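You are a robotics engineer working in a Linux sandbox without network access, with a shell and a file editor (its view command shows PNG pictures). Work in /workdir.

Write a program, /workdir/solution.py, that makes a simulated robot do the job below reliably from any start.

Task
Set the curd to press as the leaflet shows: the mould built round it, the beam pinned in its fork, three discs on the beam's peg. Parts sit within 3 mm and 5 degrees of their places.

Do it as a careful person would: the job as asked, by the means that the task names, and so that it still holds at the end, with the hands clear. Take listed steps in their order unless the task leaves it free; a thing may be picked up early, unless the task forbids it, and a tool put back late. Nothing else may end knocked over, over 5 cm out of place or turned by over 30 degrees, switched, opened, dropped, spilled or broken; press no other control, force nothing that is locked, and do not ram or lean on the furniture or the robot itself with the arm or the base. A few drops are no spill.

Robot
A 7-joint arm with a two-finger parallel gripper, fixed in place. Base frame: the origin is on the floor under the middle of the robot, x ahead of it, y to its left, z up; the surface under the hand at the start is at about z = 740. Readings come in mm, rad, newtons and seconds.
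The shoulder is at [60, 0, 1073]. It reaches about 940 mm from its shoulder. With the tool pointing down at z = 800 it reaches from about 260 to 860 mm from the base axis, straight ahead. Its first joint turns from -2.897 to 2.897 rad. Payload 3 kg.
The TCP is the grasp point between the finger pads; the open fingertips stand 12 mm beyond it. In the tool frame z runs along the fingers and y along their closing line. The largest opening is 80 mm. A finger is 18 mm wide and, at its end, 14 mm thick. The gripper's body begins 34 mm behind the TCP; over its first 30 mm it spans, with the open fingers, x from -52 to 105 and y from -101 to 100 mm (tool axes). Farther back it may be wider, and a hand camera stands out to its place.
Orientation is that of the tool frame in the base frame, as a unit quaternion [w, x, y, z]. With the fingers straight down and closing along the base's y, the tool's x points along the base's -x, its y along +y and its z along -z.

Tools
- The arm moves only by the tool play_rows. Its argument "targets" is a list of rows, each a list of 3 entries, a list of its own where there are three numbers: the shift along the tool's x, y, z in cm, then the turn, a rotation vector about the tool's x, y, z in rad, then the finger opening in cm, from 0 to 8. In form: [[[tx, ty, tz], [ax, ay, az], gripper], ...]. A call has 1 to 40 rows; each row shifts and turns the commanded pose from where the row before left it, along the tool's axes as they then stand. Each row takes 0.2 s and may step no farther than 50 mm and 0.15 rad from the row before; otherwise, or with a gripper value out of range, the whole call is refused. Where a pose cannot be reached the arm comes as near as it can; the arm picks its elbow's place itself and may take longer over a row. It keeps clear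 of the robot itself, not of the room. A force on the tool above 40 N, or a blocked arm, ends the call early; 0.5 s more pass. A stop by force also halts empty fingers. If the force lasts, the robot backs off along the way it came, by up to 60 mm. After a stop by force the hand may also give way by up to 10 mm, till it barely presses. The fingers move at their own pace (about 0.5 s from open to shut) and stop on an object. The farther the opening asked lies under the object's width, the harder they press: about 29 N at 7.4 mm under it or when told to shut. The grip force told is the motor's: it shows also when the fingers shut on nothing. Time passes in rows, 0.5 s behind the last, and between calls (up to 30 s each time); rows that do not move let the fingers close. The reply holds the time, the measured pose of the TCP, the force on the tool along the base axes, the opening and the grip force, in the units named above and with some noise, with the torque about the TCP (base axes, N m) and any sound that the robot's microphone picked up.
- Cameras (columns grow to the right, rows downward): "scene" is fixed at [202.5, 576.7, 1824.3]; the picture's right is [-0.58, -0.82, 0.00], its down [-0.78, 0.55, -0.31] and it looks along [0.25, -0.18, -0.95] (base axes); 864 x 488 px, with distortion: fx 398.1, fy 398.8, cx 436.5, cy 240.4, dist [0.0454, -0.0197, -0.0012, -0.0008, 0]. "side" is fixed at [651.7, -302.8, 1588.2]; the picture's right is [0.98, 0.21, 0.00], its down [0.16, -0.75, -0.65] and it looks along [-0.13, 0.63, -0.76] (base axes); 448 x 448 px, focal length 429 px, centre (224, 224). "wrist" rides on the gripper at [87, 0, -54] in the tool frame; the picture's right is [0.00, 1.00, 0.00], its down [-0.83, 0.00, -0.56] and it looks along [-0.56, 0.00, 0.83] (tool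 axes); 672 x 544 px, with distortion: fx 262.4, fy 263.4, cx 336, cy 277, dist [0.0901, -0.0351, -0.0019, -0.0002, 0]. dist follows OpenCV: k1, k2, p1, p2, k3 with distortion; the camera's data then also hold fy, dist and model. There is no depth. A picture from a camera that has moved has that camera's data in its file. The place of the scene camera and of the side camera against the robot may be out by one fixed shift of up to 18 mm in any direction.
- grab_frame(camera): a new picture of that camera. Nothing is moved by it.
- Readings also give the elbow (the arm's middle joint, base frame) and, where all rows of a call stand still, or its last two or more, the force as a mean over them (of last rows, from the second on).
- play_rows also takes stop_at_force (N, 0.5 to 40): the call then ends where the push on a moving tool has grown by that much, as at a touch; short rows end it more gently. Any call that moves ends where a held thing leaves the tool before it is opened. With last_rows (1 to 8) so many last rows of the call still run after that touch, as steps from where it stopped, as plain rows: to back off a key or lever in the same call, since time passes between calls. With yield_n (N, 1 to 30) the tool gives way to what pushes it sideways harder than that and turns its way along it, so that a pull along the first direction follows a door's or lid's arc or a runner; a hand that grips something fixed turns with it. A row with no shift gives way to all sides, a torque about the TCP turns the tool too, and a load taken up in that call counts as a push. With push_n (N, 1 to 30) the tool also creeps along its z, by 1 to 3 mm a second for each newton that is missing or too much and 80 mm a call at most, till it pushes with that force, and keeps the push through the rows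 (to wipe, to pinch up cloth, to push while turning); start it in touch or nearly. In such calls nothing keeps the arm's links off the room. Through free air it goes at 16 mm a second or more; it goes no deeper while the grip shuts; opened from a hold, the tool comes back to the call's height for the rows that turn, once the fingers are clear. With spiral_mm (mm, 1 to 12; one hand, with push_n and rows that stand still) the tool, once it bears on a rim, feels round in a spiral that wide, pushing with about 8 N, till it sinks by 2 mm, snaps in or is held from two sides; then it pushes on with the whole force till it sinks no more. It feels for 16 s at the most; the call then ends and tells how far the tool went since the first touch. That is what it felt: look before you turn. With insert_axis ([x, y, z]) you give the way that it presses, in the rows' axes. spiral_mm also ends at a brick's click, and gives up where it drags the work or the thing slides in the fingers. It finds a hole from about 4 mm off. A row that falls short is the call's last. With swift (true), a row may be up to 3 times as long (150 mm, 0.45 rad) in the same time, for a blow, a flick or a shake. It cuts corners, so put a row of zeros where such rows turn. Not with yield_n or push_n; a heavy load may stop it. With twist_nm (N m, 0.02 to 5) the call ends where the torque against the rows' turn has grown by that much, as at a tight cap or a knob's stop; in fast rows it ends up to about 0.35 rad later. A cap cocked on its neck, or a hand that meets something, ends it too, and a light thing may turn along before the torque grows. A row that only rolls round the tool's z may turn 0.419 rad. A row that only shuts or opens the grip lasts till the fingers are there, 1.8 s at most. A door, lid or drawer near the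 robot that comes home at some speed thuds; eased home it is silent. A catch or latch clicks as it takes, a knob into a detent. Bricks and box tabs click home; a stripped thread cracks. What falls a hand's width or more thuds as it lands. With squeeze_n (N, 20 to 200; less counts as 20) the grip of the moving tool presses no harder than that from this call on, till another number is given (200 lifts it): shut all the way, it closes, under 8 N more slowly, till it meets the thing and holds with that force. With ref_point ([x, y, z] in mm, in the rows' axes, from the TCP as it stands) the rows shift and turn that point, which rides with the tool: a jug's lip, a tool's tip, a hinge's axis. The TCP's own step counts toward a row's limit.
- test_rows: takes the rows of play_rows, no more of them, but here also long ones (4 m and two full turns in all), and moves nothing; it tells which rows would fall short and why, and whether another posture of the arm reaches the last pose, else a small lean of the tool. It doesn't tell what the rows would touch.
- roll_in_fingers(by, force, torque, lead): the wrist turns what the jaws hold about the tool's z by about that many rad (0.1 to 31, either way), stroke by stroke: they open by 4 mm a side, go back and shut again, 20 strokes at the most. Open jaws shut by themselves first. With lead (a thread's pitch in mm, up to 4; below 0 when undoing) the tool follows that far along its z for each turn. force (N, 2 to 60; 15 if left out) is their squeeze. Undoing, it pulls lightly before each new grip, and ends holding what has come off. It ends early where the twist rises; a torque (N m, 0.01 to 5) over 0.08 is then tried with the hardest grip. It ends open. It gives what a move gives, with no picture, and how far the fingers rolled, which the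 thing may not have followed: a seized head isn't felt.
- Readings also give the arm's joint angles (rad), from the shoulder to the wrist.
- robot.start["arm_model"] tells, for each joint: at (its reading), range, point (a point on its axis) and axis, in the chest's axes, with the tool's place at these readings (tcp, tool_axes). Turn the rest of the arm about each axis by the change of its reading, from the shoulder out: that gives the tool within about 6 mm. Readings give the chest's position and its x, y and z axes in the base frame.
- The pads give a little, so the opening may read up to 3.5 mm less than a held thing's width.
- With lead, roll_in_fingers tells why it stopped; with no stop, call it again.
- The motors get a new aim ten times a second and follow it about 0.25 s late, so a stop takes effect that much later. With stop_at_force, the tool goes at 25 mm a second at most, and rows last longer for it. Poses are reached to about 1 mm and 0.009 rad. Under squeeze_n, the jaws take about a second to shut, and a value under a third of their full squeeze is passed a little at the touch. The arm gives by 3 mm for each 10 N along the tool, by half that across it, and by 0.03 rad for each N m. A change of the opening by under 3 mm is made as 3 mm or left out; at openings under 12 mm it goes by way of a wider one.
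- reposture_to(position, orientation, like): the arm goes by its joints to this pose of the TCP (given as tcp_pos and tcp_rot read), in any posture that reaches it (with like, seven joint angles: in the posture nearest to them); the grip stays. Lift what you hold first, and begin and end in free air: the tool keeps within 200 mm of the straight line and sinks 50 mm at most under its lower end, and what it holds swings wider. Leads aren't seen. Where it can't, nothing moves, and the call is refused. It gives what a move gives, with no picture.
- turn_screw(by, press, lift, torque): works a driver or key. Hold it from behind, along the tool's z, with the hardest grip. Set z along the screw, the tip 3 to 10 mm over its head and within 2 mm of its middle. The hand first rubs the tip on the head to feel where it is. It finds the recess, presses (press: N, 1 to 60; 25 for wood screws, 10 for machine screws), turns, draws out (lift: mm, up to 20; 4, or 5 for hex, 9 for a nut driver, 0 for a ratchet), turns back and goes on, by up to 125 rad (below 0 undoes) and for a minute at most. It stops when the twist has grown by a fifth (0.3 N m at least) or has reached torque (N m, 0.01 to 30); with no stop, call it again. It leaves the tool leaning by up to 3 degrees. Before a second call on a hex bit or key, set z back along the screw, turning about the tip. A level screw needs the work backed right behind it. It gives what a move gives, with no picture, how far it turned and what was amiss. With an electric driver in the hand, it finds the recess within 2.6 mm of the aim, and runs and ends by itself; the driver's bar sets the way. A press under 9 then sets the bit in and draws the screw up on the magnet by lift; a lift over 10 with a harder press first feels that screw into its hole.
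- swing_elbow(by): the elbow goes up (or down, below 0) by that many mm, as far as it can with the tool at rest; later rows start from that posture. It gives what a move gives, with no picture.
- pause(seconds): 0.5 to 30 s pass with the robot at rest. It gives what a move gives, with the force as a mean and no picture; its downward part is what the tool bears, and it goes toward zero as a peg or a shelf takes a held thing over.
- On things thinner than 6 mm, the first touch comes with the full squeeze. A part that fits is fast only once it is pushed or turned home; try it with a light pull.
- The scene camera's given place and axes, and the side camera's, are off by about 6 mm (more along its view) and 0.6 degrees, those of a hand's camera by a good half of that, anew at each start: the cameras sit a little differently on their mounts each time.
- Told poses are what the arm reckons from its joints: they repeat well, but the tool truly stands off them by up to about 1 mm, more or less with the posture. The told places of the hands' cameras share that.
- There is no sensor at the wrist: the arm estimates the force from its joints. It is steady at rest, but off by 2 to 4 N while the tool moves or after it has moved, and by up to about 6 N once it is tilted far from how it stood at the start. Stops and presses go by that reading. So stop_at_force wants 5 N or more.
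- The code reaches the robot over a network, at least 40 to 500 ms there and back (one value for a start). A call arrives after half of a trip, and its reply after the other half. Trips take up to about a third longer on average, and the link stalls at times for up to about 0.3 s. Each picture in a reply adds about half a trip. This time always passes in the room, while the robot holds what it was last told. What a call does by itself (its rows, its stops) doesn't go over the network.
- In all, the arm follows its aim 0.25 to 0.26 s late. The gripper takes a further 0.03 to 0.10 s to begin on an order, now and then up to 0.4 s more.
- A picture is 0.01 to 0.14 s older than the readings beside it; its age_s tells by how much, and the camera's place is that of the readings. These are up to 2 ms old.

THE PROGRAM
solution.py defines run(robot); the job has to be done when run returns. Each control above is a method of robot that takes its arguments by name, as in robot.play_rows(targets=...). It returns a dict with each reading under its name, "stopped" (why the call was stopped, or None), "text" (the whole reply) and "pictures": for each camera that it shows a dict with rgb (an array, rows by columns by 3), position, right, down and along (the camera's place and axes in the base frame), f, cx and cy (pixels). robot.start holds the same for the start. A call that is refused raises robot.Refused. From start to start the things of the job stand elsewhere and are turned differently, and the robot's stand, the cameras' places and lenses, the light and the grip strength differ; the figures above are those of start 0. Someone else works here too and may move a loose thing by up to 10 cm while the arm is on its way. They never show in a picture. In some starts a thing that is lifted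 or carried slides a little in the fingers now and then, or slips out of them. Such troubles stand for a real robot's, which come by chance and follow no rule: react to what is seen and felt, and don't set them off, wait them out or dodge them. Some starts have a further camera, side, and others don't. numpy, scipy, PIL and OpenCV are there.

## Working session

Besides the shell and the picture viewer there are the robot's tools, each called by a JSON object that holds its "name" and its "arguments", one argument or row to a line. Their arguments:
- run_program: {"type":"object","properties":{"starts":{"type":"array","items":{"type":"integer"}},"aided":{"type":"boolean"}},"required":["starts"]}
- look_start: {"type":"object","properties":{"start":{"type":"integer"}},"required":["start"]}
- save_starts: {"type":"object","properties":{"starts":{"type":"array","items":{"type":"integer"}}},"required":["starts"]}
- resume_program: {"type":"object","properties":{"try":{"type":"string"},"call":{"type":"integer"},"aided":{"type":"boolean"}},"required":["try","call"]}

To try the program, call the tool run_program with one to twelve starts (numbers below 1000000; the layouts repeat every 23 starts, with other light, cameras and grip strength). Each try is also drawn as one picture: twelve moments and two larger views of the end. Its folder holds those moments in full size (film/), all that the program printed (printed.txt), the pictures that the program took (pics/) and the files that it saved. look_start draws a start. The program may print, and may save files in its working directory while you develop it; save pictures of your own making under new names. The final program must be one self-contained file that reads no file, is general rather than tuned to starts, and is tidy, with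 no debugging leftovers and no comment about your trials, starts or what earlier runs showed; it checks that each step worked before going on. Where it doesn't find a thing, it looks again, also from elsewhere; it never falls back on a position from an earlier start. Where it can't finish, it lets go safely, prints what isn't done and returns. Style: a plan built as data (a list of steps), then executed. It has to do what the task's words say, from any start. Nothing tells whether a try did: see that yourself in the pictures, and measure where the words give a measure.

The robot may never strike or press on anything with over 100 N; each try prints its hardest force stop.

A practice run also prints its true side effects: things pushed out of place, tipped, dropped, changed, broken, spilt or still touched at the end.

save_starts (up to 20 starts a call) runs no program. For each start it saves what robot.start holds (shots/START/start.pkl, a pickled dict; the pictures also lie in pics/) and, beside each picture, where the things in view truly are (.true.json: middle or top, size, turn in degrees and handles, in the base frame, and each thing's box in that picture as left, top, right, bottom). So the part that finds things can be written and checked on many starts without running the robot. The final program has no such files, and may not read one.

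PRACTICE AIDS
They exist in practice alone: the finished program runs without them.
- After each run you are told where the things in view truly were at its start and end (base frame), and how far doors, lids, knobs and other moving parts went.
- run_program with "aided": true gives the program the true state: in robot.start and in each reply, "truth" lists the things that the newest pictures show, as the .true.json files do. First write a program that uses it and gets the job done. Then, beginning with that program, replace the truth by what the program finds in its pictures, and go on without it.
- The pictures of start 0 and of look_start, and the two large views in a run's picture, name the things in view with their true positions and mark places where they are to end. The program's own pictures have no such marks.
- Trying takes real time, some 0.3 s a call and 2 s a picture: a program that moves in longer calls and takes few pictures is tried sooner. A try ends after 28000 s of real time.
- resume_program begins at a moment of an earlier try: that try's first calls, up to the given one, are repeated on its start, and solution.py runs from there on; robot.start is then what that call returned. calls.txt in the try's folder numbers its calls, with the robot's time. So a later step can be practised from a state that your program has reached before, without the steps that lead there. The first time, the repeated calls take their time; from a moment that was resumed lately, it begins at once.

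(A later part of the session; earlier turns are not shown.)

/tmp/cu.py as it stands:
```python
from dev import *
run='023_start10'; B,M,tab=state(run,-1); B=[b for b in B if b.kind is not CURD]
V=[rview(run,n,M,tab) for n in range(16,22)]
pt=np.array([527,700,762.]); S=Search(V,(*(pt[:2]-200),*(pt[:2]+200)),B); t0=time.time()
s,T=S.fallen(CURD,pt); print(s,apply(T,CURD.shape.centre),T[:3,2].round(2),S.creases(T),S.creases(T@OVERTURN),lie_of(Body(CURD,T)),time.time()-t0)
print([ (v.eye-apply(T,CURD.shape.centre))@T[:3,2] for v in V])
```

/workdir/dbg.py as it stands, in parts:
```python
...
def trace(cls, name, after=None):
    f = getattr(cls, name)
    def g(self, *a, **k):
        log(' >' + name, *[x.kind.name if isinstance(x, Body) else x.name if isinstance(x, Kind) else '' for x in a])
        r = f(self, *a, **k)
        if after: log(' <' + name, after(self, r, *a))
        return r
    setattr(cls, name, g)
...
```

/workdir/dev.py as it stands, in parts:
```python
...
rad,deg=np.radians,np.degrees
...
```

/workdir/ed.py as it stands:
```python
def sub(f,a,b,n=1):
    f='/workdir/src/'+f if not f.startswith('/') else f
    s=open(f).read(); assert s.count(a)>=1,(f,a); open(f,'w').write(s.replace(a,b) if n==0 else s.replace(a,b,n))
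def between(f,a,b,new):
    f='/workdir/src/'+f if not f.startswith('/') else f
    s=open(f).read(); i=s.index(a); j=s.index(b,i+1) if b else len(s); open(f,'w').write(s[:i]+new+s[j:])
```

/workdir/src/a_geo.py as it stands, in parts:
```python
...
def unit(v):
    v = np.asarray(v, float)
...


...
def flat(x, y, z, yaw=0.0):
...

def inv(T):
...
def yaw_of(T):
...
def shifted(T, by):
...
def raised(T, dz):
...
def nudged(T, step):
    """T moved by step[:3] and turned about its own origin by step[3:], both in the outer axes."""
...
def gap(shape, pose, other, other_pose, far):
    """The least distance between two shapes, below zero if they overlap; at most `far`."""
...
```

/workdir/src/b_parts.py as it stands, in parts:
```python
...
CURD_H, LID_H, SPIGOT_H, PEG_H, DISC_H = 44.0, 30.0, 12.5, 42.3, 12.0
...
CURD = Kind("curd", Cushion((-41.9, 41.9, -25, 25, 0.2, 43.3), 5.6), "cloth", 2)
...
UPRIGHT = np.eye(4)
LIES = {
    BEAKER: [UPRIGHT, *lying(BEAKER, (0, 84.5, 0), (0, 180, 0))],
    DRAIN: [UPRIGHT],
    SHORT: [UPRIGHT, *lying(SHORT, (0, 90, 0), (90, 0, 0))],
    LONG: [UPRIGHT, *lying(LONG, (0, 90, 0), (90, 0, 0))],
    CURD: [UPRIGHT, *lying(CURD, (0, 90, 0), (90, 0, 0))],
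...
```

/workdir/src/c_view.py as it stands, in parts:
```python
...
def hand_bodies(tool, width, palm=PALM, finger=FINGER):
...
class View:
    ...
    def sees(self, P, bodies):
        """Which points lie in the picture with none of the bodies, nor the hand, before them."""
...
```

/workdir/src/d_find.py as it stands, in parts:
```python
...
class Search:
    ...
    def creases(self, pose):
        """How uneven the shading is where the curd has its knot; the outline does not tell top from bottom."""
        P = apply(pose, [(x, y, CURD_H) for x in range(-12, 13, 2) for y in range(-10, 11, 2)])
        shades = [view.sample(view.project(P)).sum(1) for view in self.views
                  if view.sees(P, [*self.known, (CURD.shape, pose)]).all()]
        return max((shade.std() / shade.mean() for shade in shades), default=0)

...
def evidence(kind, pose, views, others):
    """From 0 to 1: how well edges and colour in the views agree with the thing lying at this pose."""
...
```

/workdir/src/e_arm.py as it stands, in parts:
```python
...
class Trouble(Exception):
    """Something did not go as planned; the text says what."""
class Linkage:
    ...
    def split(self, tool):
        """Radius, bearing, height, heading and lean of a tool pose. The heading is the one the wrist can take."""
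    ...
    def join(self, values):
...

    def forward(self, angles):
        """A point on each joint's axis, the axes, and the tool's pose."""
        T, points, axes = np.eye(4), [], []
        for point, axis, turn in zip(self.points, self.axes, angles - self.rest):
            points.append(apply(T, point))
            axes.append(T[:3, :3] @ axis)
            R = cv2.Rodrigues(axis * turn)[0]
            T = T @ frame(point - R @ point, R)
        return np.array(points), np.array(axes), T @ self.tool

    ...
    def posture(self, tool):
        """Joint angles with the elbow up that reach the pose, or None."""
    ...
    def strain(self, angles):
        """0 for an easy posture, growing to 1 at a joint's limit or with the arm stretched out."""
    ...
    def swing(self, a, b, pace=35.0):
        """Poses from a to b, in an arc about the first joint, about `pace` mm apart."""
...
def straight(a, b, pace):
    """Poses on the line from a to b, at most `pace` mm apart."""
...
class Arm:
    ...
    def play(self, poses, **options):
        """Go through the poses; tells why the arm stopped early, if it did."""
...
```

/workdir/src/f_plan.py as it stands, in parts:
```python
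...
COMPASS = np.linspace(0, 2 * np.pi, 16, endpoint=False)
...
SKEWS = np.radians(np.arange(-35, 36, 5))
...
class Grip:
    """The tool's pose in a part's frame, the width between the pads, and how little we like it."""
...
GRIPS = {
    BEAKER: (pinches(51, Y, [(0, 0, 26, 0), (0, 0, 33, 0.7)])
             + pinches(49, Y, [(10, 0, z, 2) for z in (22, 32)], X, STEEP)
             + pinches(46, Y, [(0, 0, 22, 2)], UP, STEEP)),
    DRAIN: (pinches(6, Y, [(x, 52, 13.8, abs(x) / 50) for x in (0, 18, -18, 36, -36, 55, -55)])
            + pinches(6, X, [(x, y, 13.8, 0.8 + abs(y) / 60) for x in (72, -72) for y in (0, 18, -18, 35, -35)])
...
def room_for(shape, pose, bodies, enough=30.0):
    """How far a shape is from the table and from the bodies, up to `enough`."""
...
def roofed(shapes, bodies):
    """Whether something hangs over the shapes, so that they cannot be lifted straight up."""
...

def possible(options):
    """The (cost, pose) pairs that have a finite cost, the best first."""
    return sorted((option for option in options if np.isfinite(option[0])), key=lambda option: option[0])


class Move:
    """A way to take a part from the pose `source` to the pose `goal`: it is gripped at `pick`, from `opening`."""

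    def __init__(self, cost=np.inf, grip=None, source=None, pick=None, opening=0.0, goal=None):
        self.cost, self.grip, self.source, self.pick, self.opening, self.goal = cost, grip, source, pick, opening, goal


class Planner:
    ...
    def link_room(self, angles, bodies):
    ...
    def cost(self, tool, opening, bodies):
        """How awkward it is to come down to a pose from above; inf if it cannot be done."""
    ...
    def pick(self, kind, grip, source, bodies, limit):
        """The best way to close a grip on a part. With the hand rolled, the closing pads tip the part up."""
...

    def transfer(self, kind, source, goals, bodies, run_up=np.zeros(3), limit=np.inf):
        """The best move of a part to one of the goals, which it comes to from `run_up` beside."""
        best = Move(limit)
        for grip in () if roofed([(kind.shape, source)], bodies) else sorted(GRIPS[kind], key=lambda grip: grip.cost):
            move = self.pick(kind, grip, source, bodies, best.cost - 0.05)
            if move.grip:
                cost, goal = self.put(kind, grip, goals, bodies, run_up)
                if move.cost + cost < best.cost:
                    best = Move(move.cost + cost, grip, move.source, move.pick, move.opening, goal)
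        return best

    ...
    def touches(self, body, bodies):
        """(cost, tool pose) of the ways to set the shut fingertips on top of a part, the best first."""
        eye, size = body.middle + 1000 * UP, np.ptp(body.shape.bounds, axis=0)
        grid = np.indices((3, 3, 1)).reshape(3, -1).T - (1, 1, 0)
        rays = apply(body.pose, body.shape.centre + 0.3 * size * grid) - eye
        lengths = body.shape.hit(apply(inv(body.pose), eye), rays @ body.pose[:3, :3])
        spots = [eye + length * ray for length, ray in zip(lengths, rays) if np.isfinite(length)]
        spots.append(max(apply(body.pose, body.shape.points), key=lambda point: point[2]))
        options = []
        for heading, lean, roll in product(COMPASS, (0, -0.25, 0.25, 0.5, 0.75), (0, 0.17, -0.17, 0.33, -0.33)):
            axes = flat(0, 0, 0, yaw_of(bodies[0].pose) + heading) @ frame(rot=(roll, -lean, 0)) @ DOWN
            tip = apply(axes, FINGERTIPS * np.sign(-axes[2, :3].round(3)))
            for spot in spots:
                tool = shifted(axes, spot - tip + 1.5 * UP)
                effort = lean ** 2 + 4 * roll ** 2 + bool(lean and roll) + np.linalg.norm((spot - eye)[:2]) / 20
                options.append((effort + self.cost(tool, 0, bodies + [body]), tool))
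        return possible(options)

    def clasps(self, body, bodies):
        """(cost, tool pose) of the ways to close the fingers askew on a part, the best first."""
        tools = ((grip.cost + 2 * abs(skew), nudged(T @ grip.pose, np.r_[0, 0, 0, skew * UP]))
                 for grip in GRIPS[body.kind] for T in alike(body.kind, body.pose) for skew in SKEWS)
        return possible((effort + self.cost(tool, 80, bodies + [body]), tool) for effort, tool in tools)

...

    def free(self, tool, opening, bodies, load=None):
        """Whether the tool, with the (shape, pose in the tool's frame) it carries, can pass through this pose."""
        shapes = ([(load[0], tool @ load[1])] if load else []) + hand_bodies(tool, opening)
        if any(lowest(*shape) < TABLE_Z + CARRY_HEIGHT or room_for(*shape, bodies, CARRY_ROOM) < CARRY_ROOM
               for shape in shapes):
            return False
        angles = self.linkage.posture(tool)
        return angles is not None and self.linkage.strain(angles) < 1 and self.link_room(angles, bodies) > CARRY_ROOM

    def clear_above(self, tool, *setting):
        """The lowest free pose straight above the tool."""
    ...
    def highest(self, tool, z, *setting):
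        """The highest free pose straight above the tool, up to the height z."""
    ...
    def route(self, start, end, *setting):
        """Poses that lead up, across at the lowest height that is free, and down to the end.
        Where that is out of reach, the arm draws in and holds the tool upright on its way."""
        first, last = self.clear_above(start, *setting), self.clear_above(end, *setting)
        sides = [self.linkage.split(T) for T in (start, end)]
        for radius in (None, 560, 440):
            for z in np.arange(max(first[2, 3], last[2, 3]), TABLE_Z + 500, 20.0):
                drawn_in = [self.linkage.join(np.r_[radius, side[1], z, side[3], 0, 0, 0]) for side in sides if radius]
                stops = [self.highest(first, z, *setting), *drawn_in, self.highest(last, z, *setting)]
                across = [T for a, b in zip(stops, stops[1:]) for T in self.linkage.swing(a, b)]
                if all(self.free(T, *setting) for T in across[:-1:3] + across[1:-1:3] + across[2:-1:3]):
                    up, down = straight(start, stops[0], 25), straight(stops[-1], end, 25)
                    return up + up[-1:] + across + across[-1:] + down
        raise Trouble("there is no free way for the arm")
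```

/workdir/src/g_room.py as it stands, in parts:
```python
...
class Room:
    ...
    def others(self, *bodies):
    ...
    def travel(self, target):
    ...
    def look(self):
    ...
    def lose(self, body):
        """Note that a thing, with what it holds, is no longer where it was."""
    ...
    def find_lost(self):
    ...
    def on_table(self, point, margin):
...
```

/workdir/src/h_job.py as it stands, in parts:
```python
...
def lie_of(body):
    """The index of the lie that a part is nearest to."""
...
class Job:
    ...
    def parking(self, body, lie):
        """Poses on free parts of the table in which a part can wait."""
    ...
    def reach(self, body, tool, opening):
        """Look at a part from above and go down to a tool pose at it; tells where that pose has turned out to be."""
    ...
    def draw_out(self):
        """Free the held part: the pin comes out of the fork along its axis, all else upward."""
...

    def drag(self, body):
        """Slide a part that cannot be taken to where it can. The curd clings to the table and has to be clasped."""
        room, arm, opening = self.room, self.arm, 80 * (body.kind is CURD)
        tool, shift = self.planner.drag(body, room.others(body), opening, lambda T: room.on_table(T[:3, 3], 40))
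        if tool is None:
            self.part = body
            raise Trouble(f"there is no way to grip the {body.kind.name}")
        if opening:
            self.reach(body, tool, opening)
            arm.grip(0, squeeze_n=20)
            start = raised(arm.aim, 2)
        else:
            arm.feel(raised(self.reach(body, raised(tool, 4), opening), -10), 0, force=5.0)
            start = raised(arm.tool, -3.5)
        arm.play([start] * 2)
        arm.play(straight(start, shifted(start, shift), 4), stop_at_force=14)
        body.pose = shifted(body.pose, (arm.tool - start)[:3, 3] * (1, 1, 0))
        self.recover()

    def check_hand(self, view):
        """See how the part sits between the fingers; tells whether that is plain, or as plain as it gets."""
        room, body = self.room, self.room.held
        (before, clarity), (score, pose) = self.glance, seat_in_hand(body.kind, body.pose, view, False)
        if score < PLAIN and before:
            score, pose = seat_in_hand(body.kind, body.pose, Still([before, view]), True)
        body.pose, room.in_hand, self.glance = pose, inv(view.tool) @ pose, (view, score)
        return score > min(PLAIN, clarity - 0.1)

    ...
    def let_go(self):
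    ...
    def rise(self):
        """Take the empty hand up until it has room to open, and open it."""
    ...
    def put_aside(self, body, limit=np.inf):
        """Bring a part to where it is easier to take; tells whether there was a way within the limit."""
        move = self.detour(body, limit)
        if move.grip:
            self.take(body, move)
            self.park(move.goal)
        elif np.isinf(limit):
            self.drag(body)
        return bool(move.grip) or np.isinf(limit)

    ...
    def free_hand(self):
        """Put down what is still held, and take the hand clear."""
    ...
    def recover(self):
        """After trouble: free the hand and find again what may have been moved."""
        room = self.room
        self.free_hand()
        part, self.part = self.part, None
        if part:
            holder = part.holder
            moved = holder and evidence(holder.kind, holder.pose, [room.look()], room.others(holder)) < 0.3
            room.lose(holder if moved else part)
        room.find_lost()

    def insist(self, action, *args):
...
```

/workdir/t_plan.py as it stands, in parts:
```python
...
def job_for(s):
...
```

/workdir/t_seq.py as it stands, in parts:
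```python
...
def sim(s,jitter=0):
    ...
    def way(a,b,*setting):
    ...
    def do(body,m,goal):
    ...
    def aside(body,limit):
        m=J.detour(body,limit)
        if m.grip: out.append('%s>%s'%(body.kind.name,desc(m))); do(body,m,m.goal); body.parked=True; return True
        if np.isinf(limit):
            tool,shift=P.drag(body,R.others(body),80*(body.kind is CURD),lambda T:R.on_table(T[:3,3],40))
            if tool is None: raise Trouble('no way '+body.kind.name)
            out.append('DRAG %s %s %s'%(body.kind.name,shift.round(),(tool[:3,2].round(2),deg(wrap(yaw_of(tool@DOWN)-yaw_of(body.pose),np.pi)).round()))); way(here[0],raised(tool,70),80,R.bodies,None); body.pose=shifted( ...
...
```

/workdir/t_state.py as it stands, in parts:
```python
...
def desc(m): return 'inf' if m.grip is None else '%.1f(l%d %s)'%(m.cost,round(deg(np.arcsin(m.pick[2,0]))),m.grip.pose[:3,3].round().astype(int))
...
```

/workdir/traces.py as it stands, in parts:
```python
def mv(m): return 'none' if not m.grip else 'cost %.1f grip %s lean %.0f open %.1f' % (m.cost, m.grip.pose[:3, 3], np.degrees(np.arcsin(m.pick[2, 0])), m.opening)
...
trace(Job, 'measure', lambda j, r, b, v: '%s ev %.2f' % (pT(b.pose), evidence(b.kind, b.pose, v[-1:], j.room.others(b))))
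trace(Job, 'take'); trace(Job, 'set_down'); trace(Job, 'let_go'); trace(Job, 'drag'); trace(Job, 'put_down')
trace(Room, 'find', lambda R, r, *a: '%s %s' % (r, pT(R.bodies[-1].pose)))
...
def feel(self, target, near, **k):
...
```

```bash
cd /workdir && cat > /tmp/e10.py <<'E'
import sys; sys.path.insert(0,'/workdir')
from ed import *
between('f_plan.py',"    def clasps(self, body, bodies):","    def free(self",'''    def clasp(self, body, goals, bodies):
        """The best move of a part that is held askew, between the pads' corners."""
        grips = (Grip(nudged(grip.pose, np.r_[0, 0, 0, skew * body.pose[2, :3]]), 70, grip.cost + 3 * abs(skew))
                 for grip in GRIPS[body.kind] for skew in SKEWS)
        return self.transfer(body.kind, body.pose, goals, bodies, grips=grips)

    def drag(self, body, bodies, allowed):
        """The tool pose and shift with which the fingertips slide a part to an allowed place to be gripped."""
        touches, best = self.touches(body, bodies), (np.inf, None, None)
        for heading in yaw_of(bodies[0].pose) + COMPASS:
            going = touches[:150]
            for length in range(10, 170, 10):
                shift = length * flat(0, 0, 0, heading)[:3, 0]
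                pose = shifted(body.pose, shift)
                if min(gap(body.shape, raised(pose, 2), *other, 1) for other in bodies) < 0 or not allowed(pose):
                    break
                if length % 30:
                    continue
                going = list(dropwhile(lambda way: np.isinf(self.cost(shifted(way[1], shift), 0, bodies)), going))
                if not going:
                    break
                effort = 0.3 * going[0][0] + length / 100
                for grip in () if roofed([(body.shape, pose)], bodies) else GRIPS[body.kind]:
                    move = self.pick(body.kind, grip, pose, bodies, best[0] - effort - 0.05)
                    if move.grip:
                        best = (move.cost + effort, going[0][1], shift)
        return best[1:]

''')
sub('f_plan.py',"        return possible(options)\n","        return sorted((option for option in options if np.isfinite(option[0])), key=lambda option: option[0])\n")
between('f_plan.py',"def possible(options):","class Move:","")
sub('f_plan.py',"run_up=np.zeros(3), limit=np.inf):","run_up=np.zeros(3), limit=np.inf, grips=None):")
sub('f_plan.py',"""        best = Move(limit)
        for grip in () if roofed([(kind.shape, source)], bodies) else sorted(GRIPS[kind], key=lambda grip: grip.cost):
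""","""        best, grips = Move(limit), sorted(grips or GRIPS[kind], key=lambda grip: grip.cost)
        for grip in () if roofed([(kind.shape, source)], bodies) else grips:
""")
between('h_job.py',"    def drag(self, body):","    def check_hand",'''    def fetch(self, body):
        """Carry the curd out of a corner with the fingers askew on it; tells whether there was a way."""
        room, arm = self.room, self.arm
        move = self.planner.clasp(body, self.parking(body, LIES[CURD][lie_of(body)]), room.others(body))
        if move.grip:
            body.pose = self.origin = move.source
            self.reach(body, move.pick, move.opening)
            arm.grip(0, squeeze_n=20)
            room.held, room.in_hand, arm.held_width = body, inv(move.grip.pose), CURD_H
            self.draw_out()
            room.travel(raised(move.goal @ move.grip.pose, 20))
            arm.feel(raised(arm.aim, -25), 0, pace=2.0)
            self.let_go()
            self.find_again(body)
        return bool(move.grip)

    def drag(self, body):
        """Slide a part that cannot be gripped to where it can, with the shut fingertips on top of it."""
        room, arm, self.part = self.room, self.arm, body
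        tool, shift = self.planner.drag(body, room.others(body), lambda pose: room.on_table(pose[:3, 3], 40))
        if tool is None:
            raise Trouble(f"there is no way to grip the {body.kind.name}")
        arm.feel(raised(self.reach(body, raised(tool, 4), 0), -10), 0, force=5.0)
        pressed = raised(arm.tool, -3.5)
        arm.play([pressed] * 2)
        arm.play(straight(pressed, shifted(pressed, shift), 4), stop_at_force=14)
        body.pose = shifted(body.pose, (arm.tool - pressed)[:3, 3] * (1, 1, 0))
        self.rise()
        self.find_again(body)

    def find_again(self, body):
        self.part = None
        self.room.lose(body)
        self.room.find_lost()

''')
sub('h_job.py',"""        elif np.isinf(limit):
            self.drag(body)
""","""        elif np.isinf(limit) and not (body.kind is CURD and self.fetch(body)):
            self.drag(body)
""")
sub('h_job.py',"""        room = self.room
        self.free_hand()
        part, self.part = self.part, None
        if part:
            holder = part.holder
            moved = holder and evidence(holder.kind, holder.pose, [room.look()], room.others(holder)) < 0.3
            room.lose(holder if moved else part)
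        room.find_lost()
""","""        room = self.room
        self.free_hand()
        if not self.part:
            return room.find_lost()
        holder = self.part.holder
        moved = holder and evidence(holder.kind, holder.pose, [room.look()], room.others(holder)) < 0.3
        self.find_again(holder if moved else self.part)
""")
sub('d_find.py',"if view.sees(P, [*self.known, (CURD.shape, pose)]).all()]","if unit(view.eye - P[0]) @ pose[:3, 2] > 0.4 and view.sees(P, self.known).all()]")
sub('/workdir/t_seq.py',"P.drag(body,R.others(body),80*(body.kind is CURD),lambda","P.drag(body,R.others(body),lambda")
sub('/workdir/t_seq.py',"        if np.isinf(limit):\n","""        if np.isinf(limit) and body.kind is CURD:
            m=P.clasp(body,J.parking(body,LIES[CURD][lie_of(body)]),R.others(body))
            if m.grip: out.append('CLASP %s skew %.0f'%(desc(m),deg(np.arccos(abs(m.grip.pose[1,1]))))); do(body,m,m.goal); return True
        if np.isinf(limit):
""")
sub('/workdir/traces.py',"trace(Job, 'take');","trace(Planner, 'clasp', lambda s, r, *a: mv(r)); trace(Job, 'take');")
E
python3 /tmp/e10.py; (./py t_seq.py 10 > /tmp/a.txt 2>&1 & (./py /tmp/cu.py; ./py t_seq.py 5) > /tmp/b.txt 2>&1; wait; cat /tmp/a.txt /tmp/b.txt)
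```

```text
10 137s CLASP 6.2(l45 r0 [ 0  0 44]) skew 30; NOROUTE; pressing board>3.1(l25 r0 [ 0  0 30]); |; drain board 4.2(l25 r6 [36 52 29])
0.946320459928559 [531.35442372 719.01342179 765.11288383] [ 0.74 -0.67  0.  ] 0.16920875 0 2 20.134650707244873
[np.float64(15.253801015989346), np.float64(35.74372850215977), np.float64(180.21901479659095), np.float64(32.64084814502864), np.float64(-93.65898871019877), np.float64(-197.8776267444892)]
5 142s CLASP 2.4(l-25 r0 [ 0  0 31]) skew 25; pressing board>2.4(l35 r0 [ 0  0 30]); DRAG disc [ 64. -64.   0.] (array([-0.23,  0.23, -0.95]), np.float64(45.0)); disc>2.7(l0 r0 [ 0  0 17]); |; drain board 4.0(l25 r6 [ 26 -52  29])
```

```bash
cd /workdir && sed -i 's/grip.cost + 3 \* abs(skew))/grip.cost + 6 * abs(skew))/' src/f_plan.py && cat > /tmp/sk4.py <<'E'
from t_plan import *
J=job_for(10); R=J.room; P=J.planner; L=P.linkage
body=[b for b in R.bodies if b.kind is CURD][0]; O=R.others(body); t0=time.time()
m=P.clasp(body,J.parking(body,UPRIGHT),O); print(desc(m),m.goal[:3,3],time.time()-t0)
for h in range(0,330,20):
    T=raised(m.pick,h); a=L.posture(T)
    print(h,P.free(T,80,R.bodies),P.free(T,0,O,(body.shape,inv(m.grip.pose))),a is not None and '%.2f %.0f'%(L.strain(a),P.link_room(a,O)),['%.0f'%room_for(*s,O) for s in hand_bodies(T,80)], a is not None and a.round(2))
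for name,a,b,s in (('in',R.arm.tool,raised(m.pick,90),(80,R.bodies,None)),('out',raised(m.pick,20),raised(m.goal@m.grip.pose,20),(0,O,(body.shape,inv(m.grip.pose))))):
    try: print(name,len(P.route(a,b,*s)))
    except Trouble: print(name,'NO')
print(L.range)
E
./py /tmp/sk4.py
```

```text
7.8(l45 r0 [ 0  0 44]) [821.27253723 213.99930191 740.        ] 6.42936372756958
0 False False 0.87 30 ['7', '29', '27'] [0.99 1.32 0.   0.83 1.01 0.69 1.57]
20 False False 0.78 44 ['18', '30', '30'] [0.99 1.26 0.   0.9  1.01 0.69 1.56]
40 False False 0.73 55 ['18', '30', '30'] [0.99 1.21 0.   0.94 1.   0.7  1.58]
60 True False 0.67 66 ['18', '30', '30'] [0.99 1.16 0.   0.97 0.99 0.7  1.59]
80 True False 0.63 80 ['18', '30', '30'] [0.98 1.12 0.   1.   0.97 0.71 1.61]
100 True True 0.59 94 ['18', '30', '30'] [0.98 1.08 0.   1.02 0.96 0.72 1.63]
120 True True 0.55 103 ['18', '30', '30'] [0.98 1.04 0.   1.04 0.94 0.73 1.65]
140 True True 0.53 112 ['19', '30', '30'] [0.98 1.01 0.   1.05 0.92 0.75 1.67]
160 True True 0.52 123 ['25', '30', '30'] [0.98 0.98 0.   1.06 0.9  0.76 1.7 ]
180 True True 0.51 136 ['30', '30', '30'] [0.98 0.95 0.   1.06 0.88 0.78 1.73]
200 True True 0.52 149 ['30', '30', '30'] [0.97 0.92 0.   1.06 0.86 0.8  1.75]
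220 True True 0.53 164 ['30', '30', '30'] [0.97 0.9  0.   1.05 0.84 0.82 1.78]
240 True True 0.54 179 ['30', '30', '30'] [0.97 0.88 0.   1.05 0.82 0.84 1.81]
260 True True 0.57 304 ['30', '30', '30'] [0.97 0.86 0.   1.03 0.8  0.87 1.84]
280 True True 0.62 314 ['30', '30', '30'] [0.96 0.85 0.   1.   0.78 0.89 1.87]
300 True True 0.67 324 ['30', '30', '30'] [0.96 0.84 0.   0.97 0.76 0.93 1.9 ]
320 True True 0.73 334 ['30', '30', '30'] [0.96 0.84 0.   0.93 0.74 0.96 1.94]
in 31
out NO
[[-2.86234  2.86234]
 [-1.72788  1.72788]
 [-2.86234  2.86234]
 [ 0.10472  3.03687]
 [-2.86234  2.86234]
 [-0.57596  3.12414]
 [-3.64774  2.07694]]
```

```bash
cd /workdir && cat >> /tmp/sk4.py <<'E'
s=(0,O,(body.shape,inv(m.grip.pose))); a=P.clear_above(raised(m.pick,20),*s); b=P.clear_above(raised(m.goal@m.grip.pose,20),*s)
print(L.split(a).round(2),L.split(b).round(2),P.free(a,*s),P.free(b,*s))
for z in (960,1040):
  for r in (None,560,440):
    st=[P.highest(a,z,*s)]+[L.join(np.r_[r,L.split(T)[1],z,L.split(T)[3],0,0,0]) for T in (a,b) if r]+[P.highest(b,z,*s)]
    print(z,r,' | '.join(''.join('.' if P.free(T,*s) else 'N' if L.posture(T) is None else 'S' if L.strain(L.posture(T))>=1 else 'x' for T in L.swing(p,q)) for p,q in zip(st,st[1:])))
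E
./py /tmp/sk4.py | tail -8
```

```text
 [-3.64774  2.07694]]
[856.71   1.05 879.2   -1.29  -0.     0.79   0.  ] [790.78   0.27 879.2    2.62  -0.     0.79   0.  ] True True
960 None ..NNNNNNNNNNNNNNNNNNNNNNNNNNS.....
960 560 .....NNNN | N................................. | .......
960 440 ........NNNN | N................................. | ...........
1040 None .SNNNNNNNNNNNNNNNNNNNNNNNNNNN.....
1040 560 ....NNNNN | N................................. | .......
1040 440 .......NNNNN | N................................. | ...........
```

```bash
cd /workdir && cat > /tmp/e11.py <<'E'
import sys; sys.path.insert(0,'/workdir')
from ed import *
sub('f_plan.py',"""        sides = [self.linkage.split(T) for T in (start, end)]
""","")
sub('f_plan.py',"[self.linkage.join(np.r_[radius, side[1], z, side[3], 0, 0, 0]) for side in sides if radius]","[self.linkage.drawn_in(T, radius, z) for T in (start, end) if radius]")
sub('e_arm.py',"    def forward(self, angles):",'''    def drawn_in(self, tool, radius, z):
        """An upright pose on the tool's bearing, with a heading near the tool's that is easy on the wrist."""
        _, bearing, _, heading = self.split(tool)[:4]
        twist = np.clip(bearing - heading, *(self.range[6] + (0.6, -0.6)))
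        return self.join(np.r_[radius, bearing, z, bearing - twist, 0, 0, 0])

    def forward(self, angles):''')
E
python3 /tmp/e11.py; ./py /tmp/sk4.py | grep '^in\|^out'; ./mk.sh
```

```text
in 31
out 63
2183 solution.py
```

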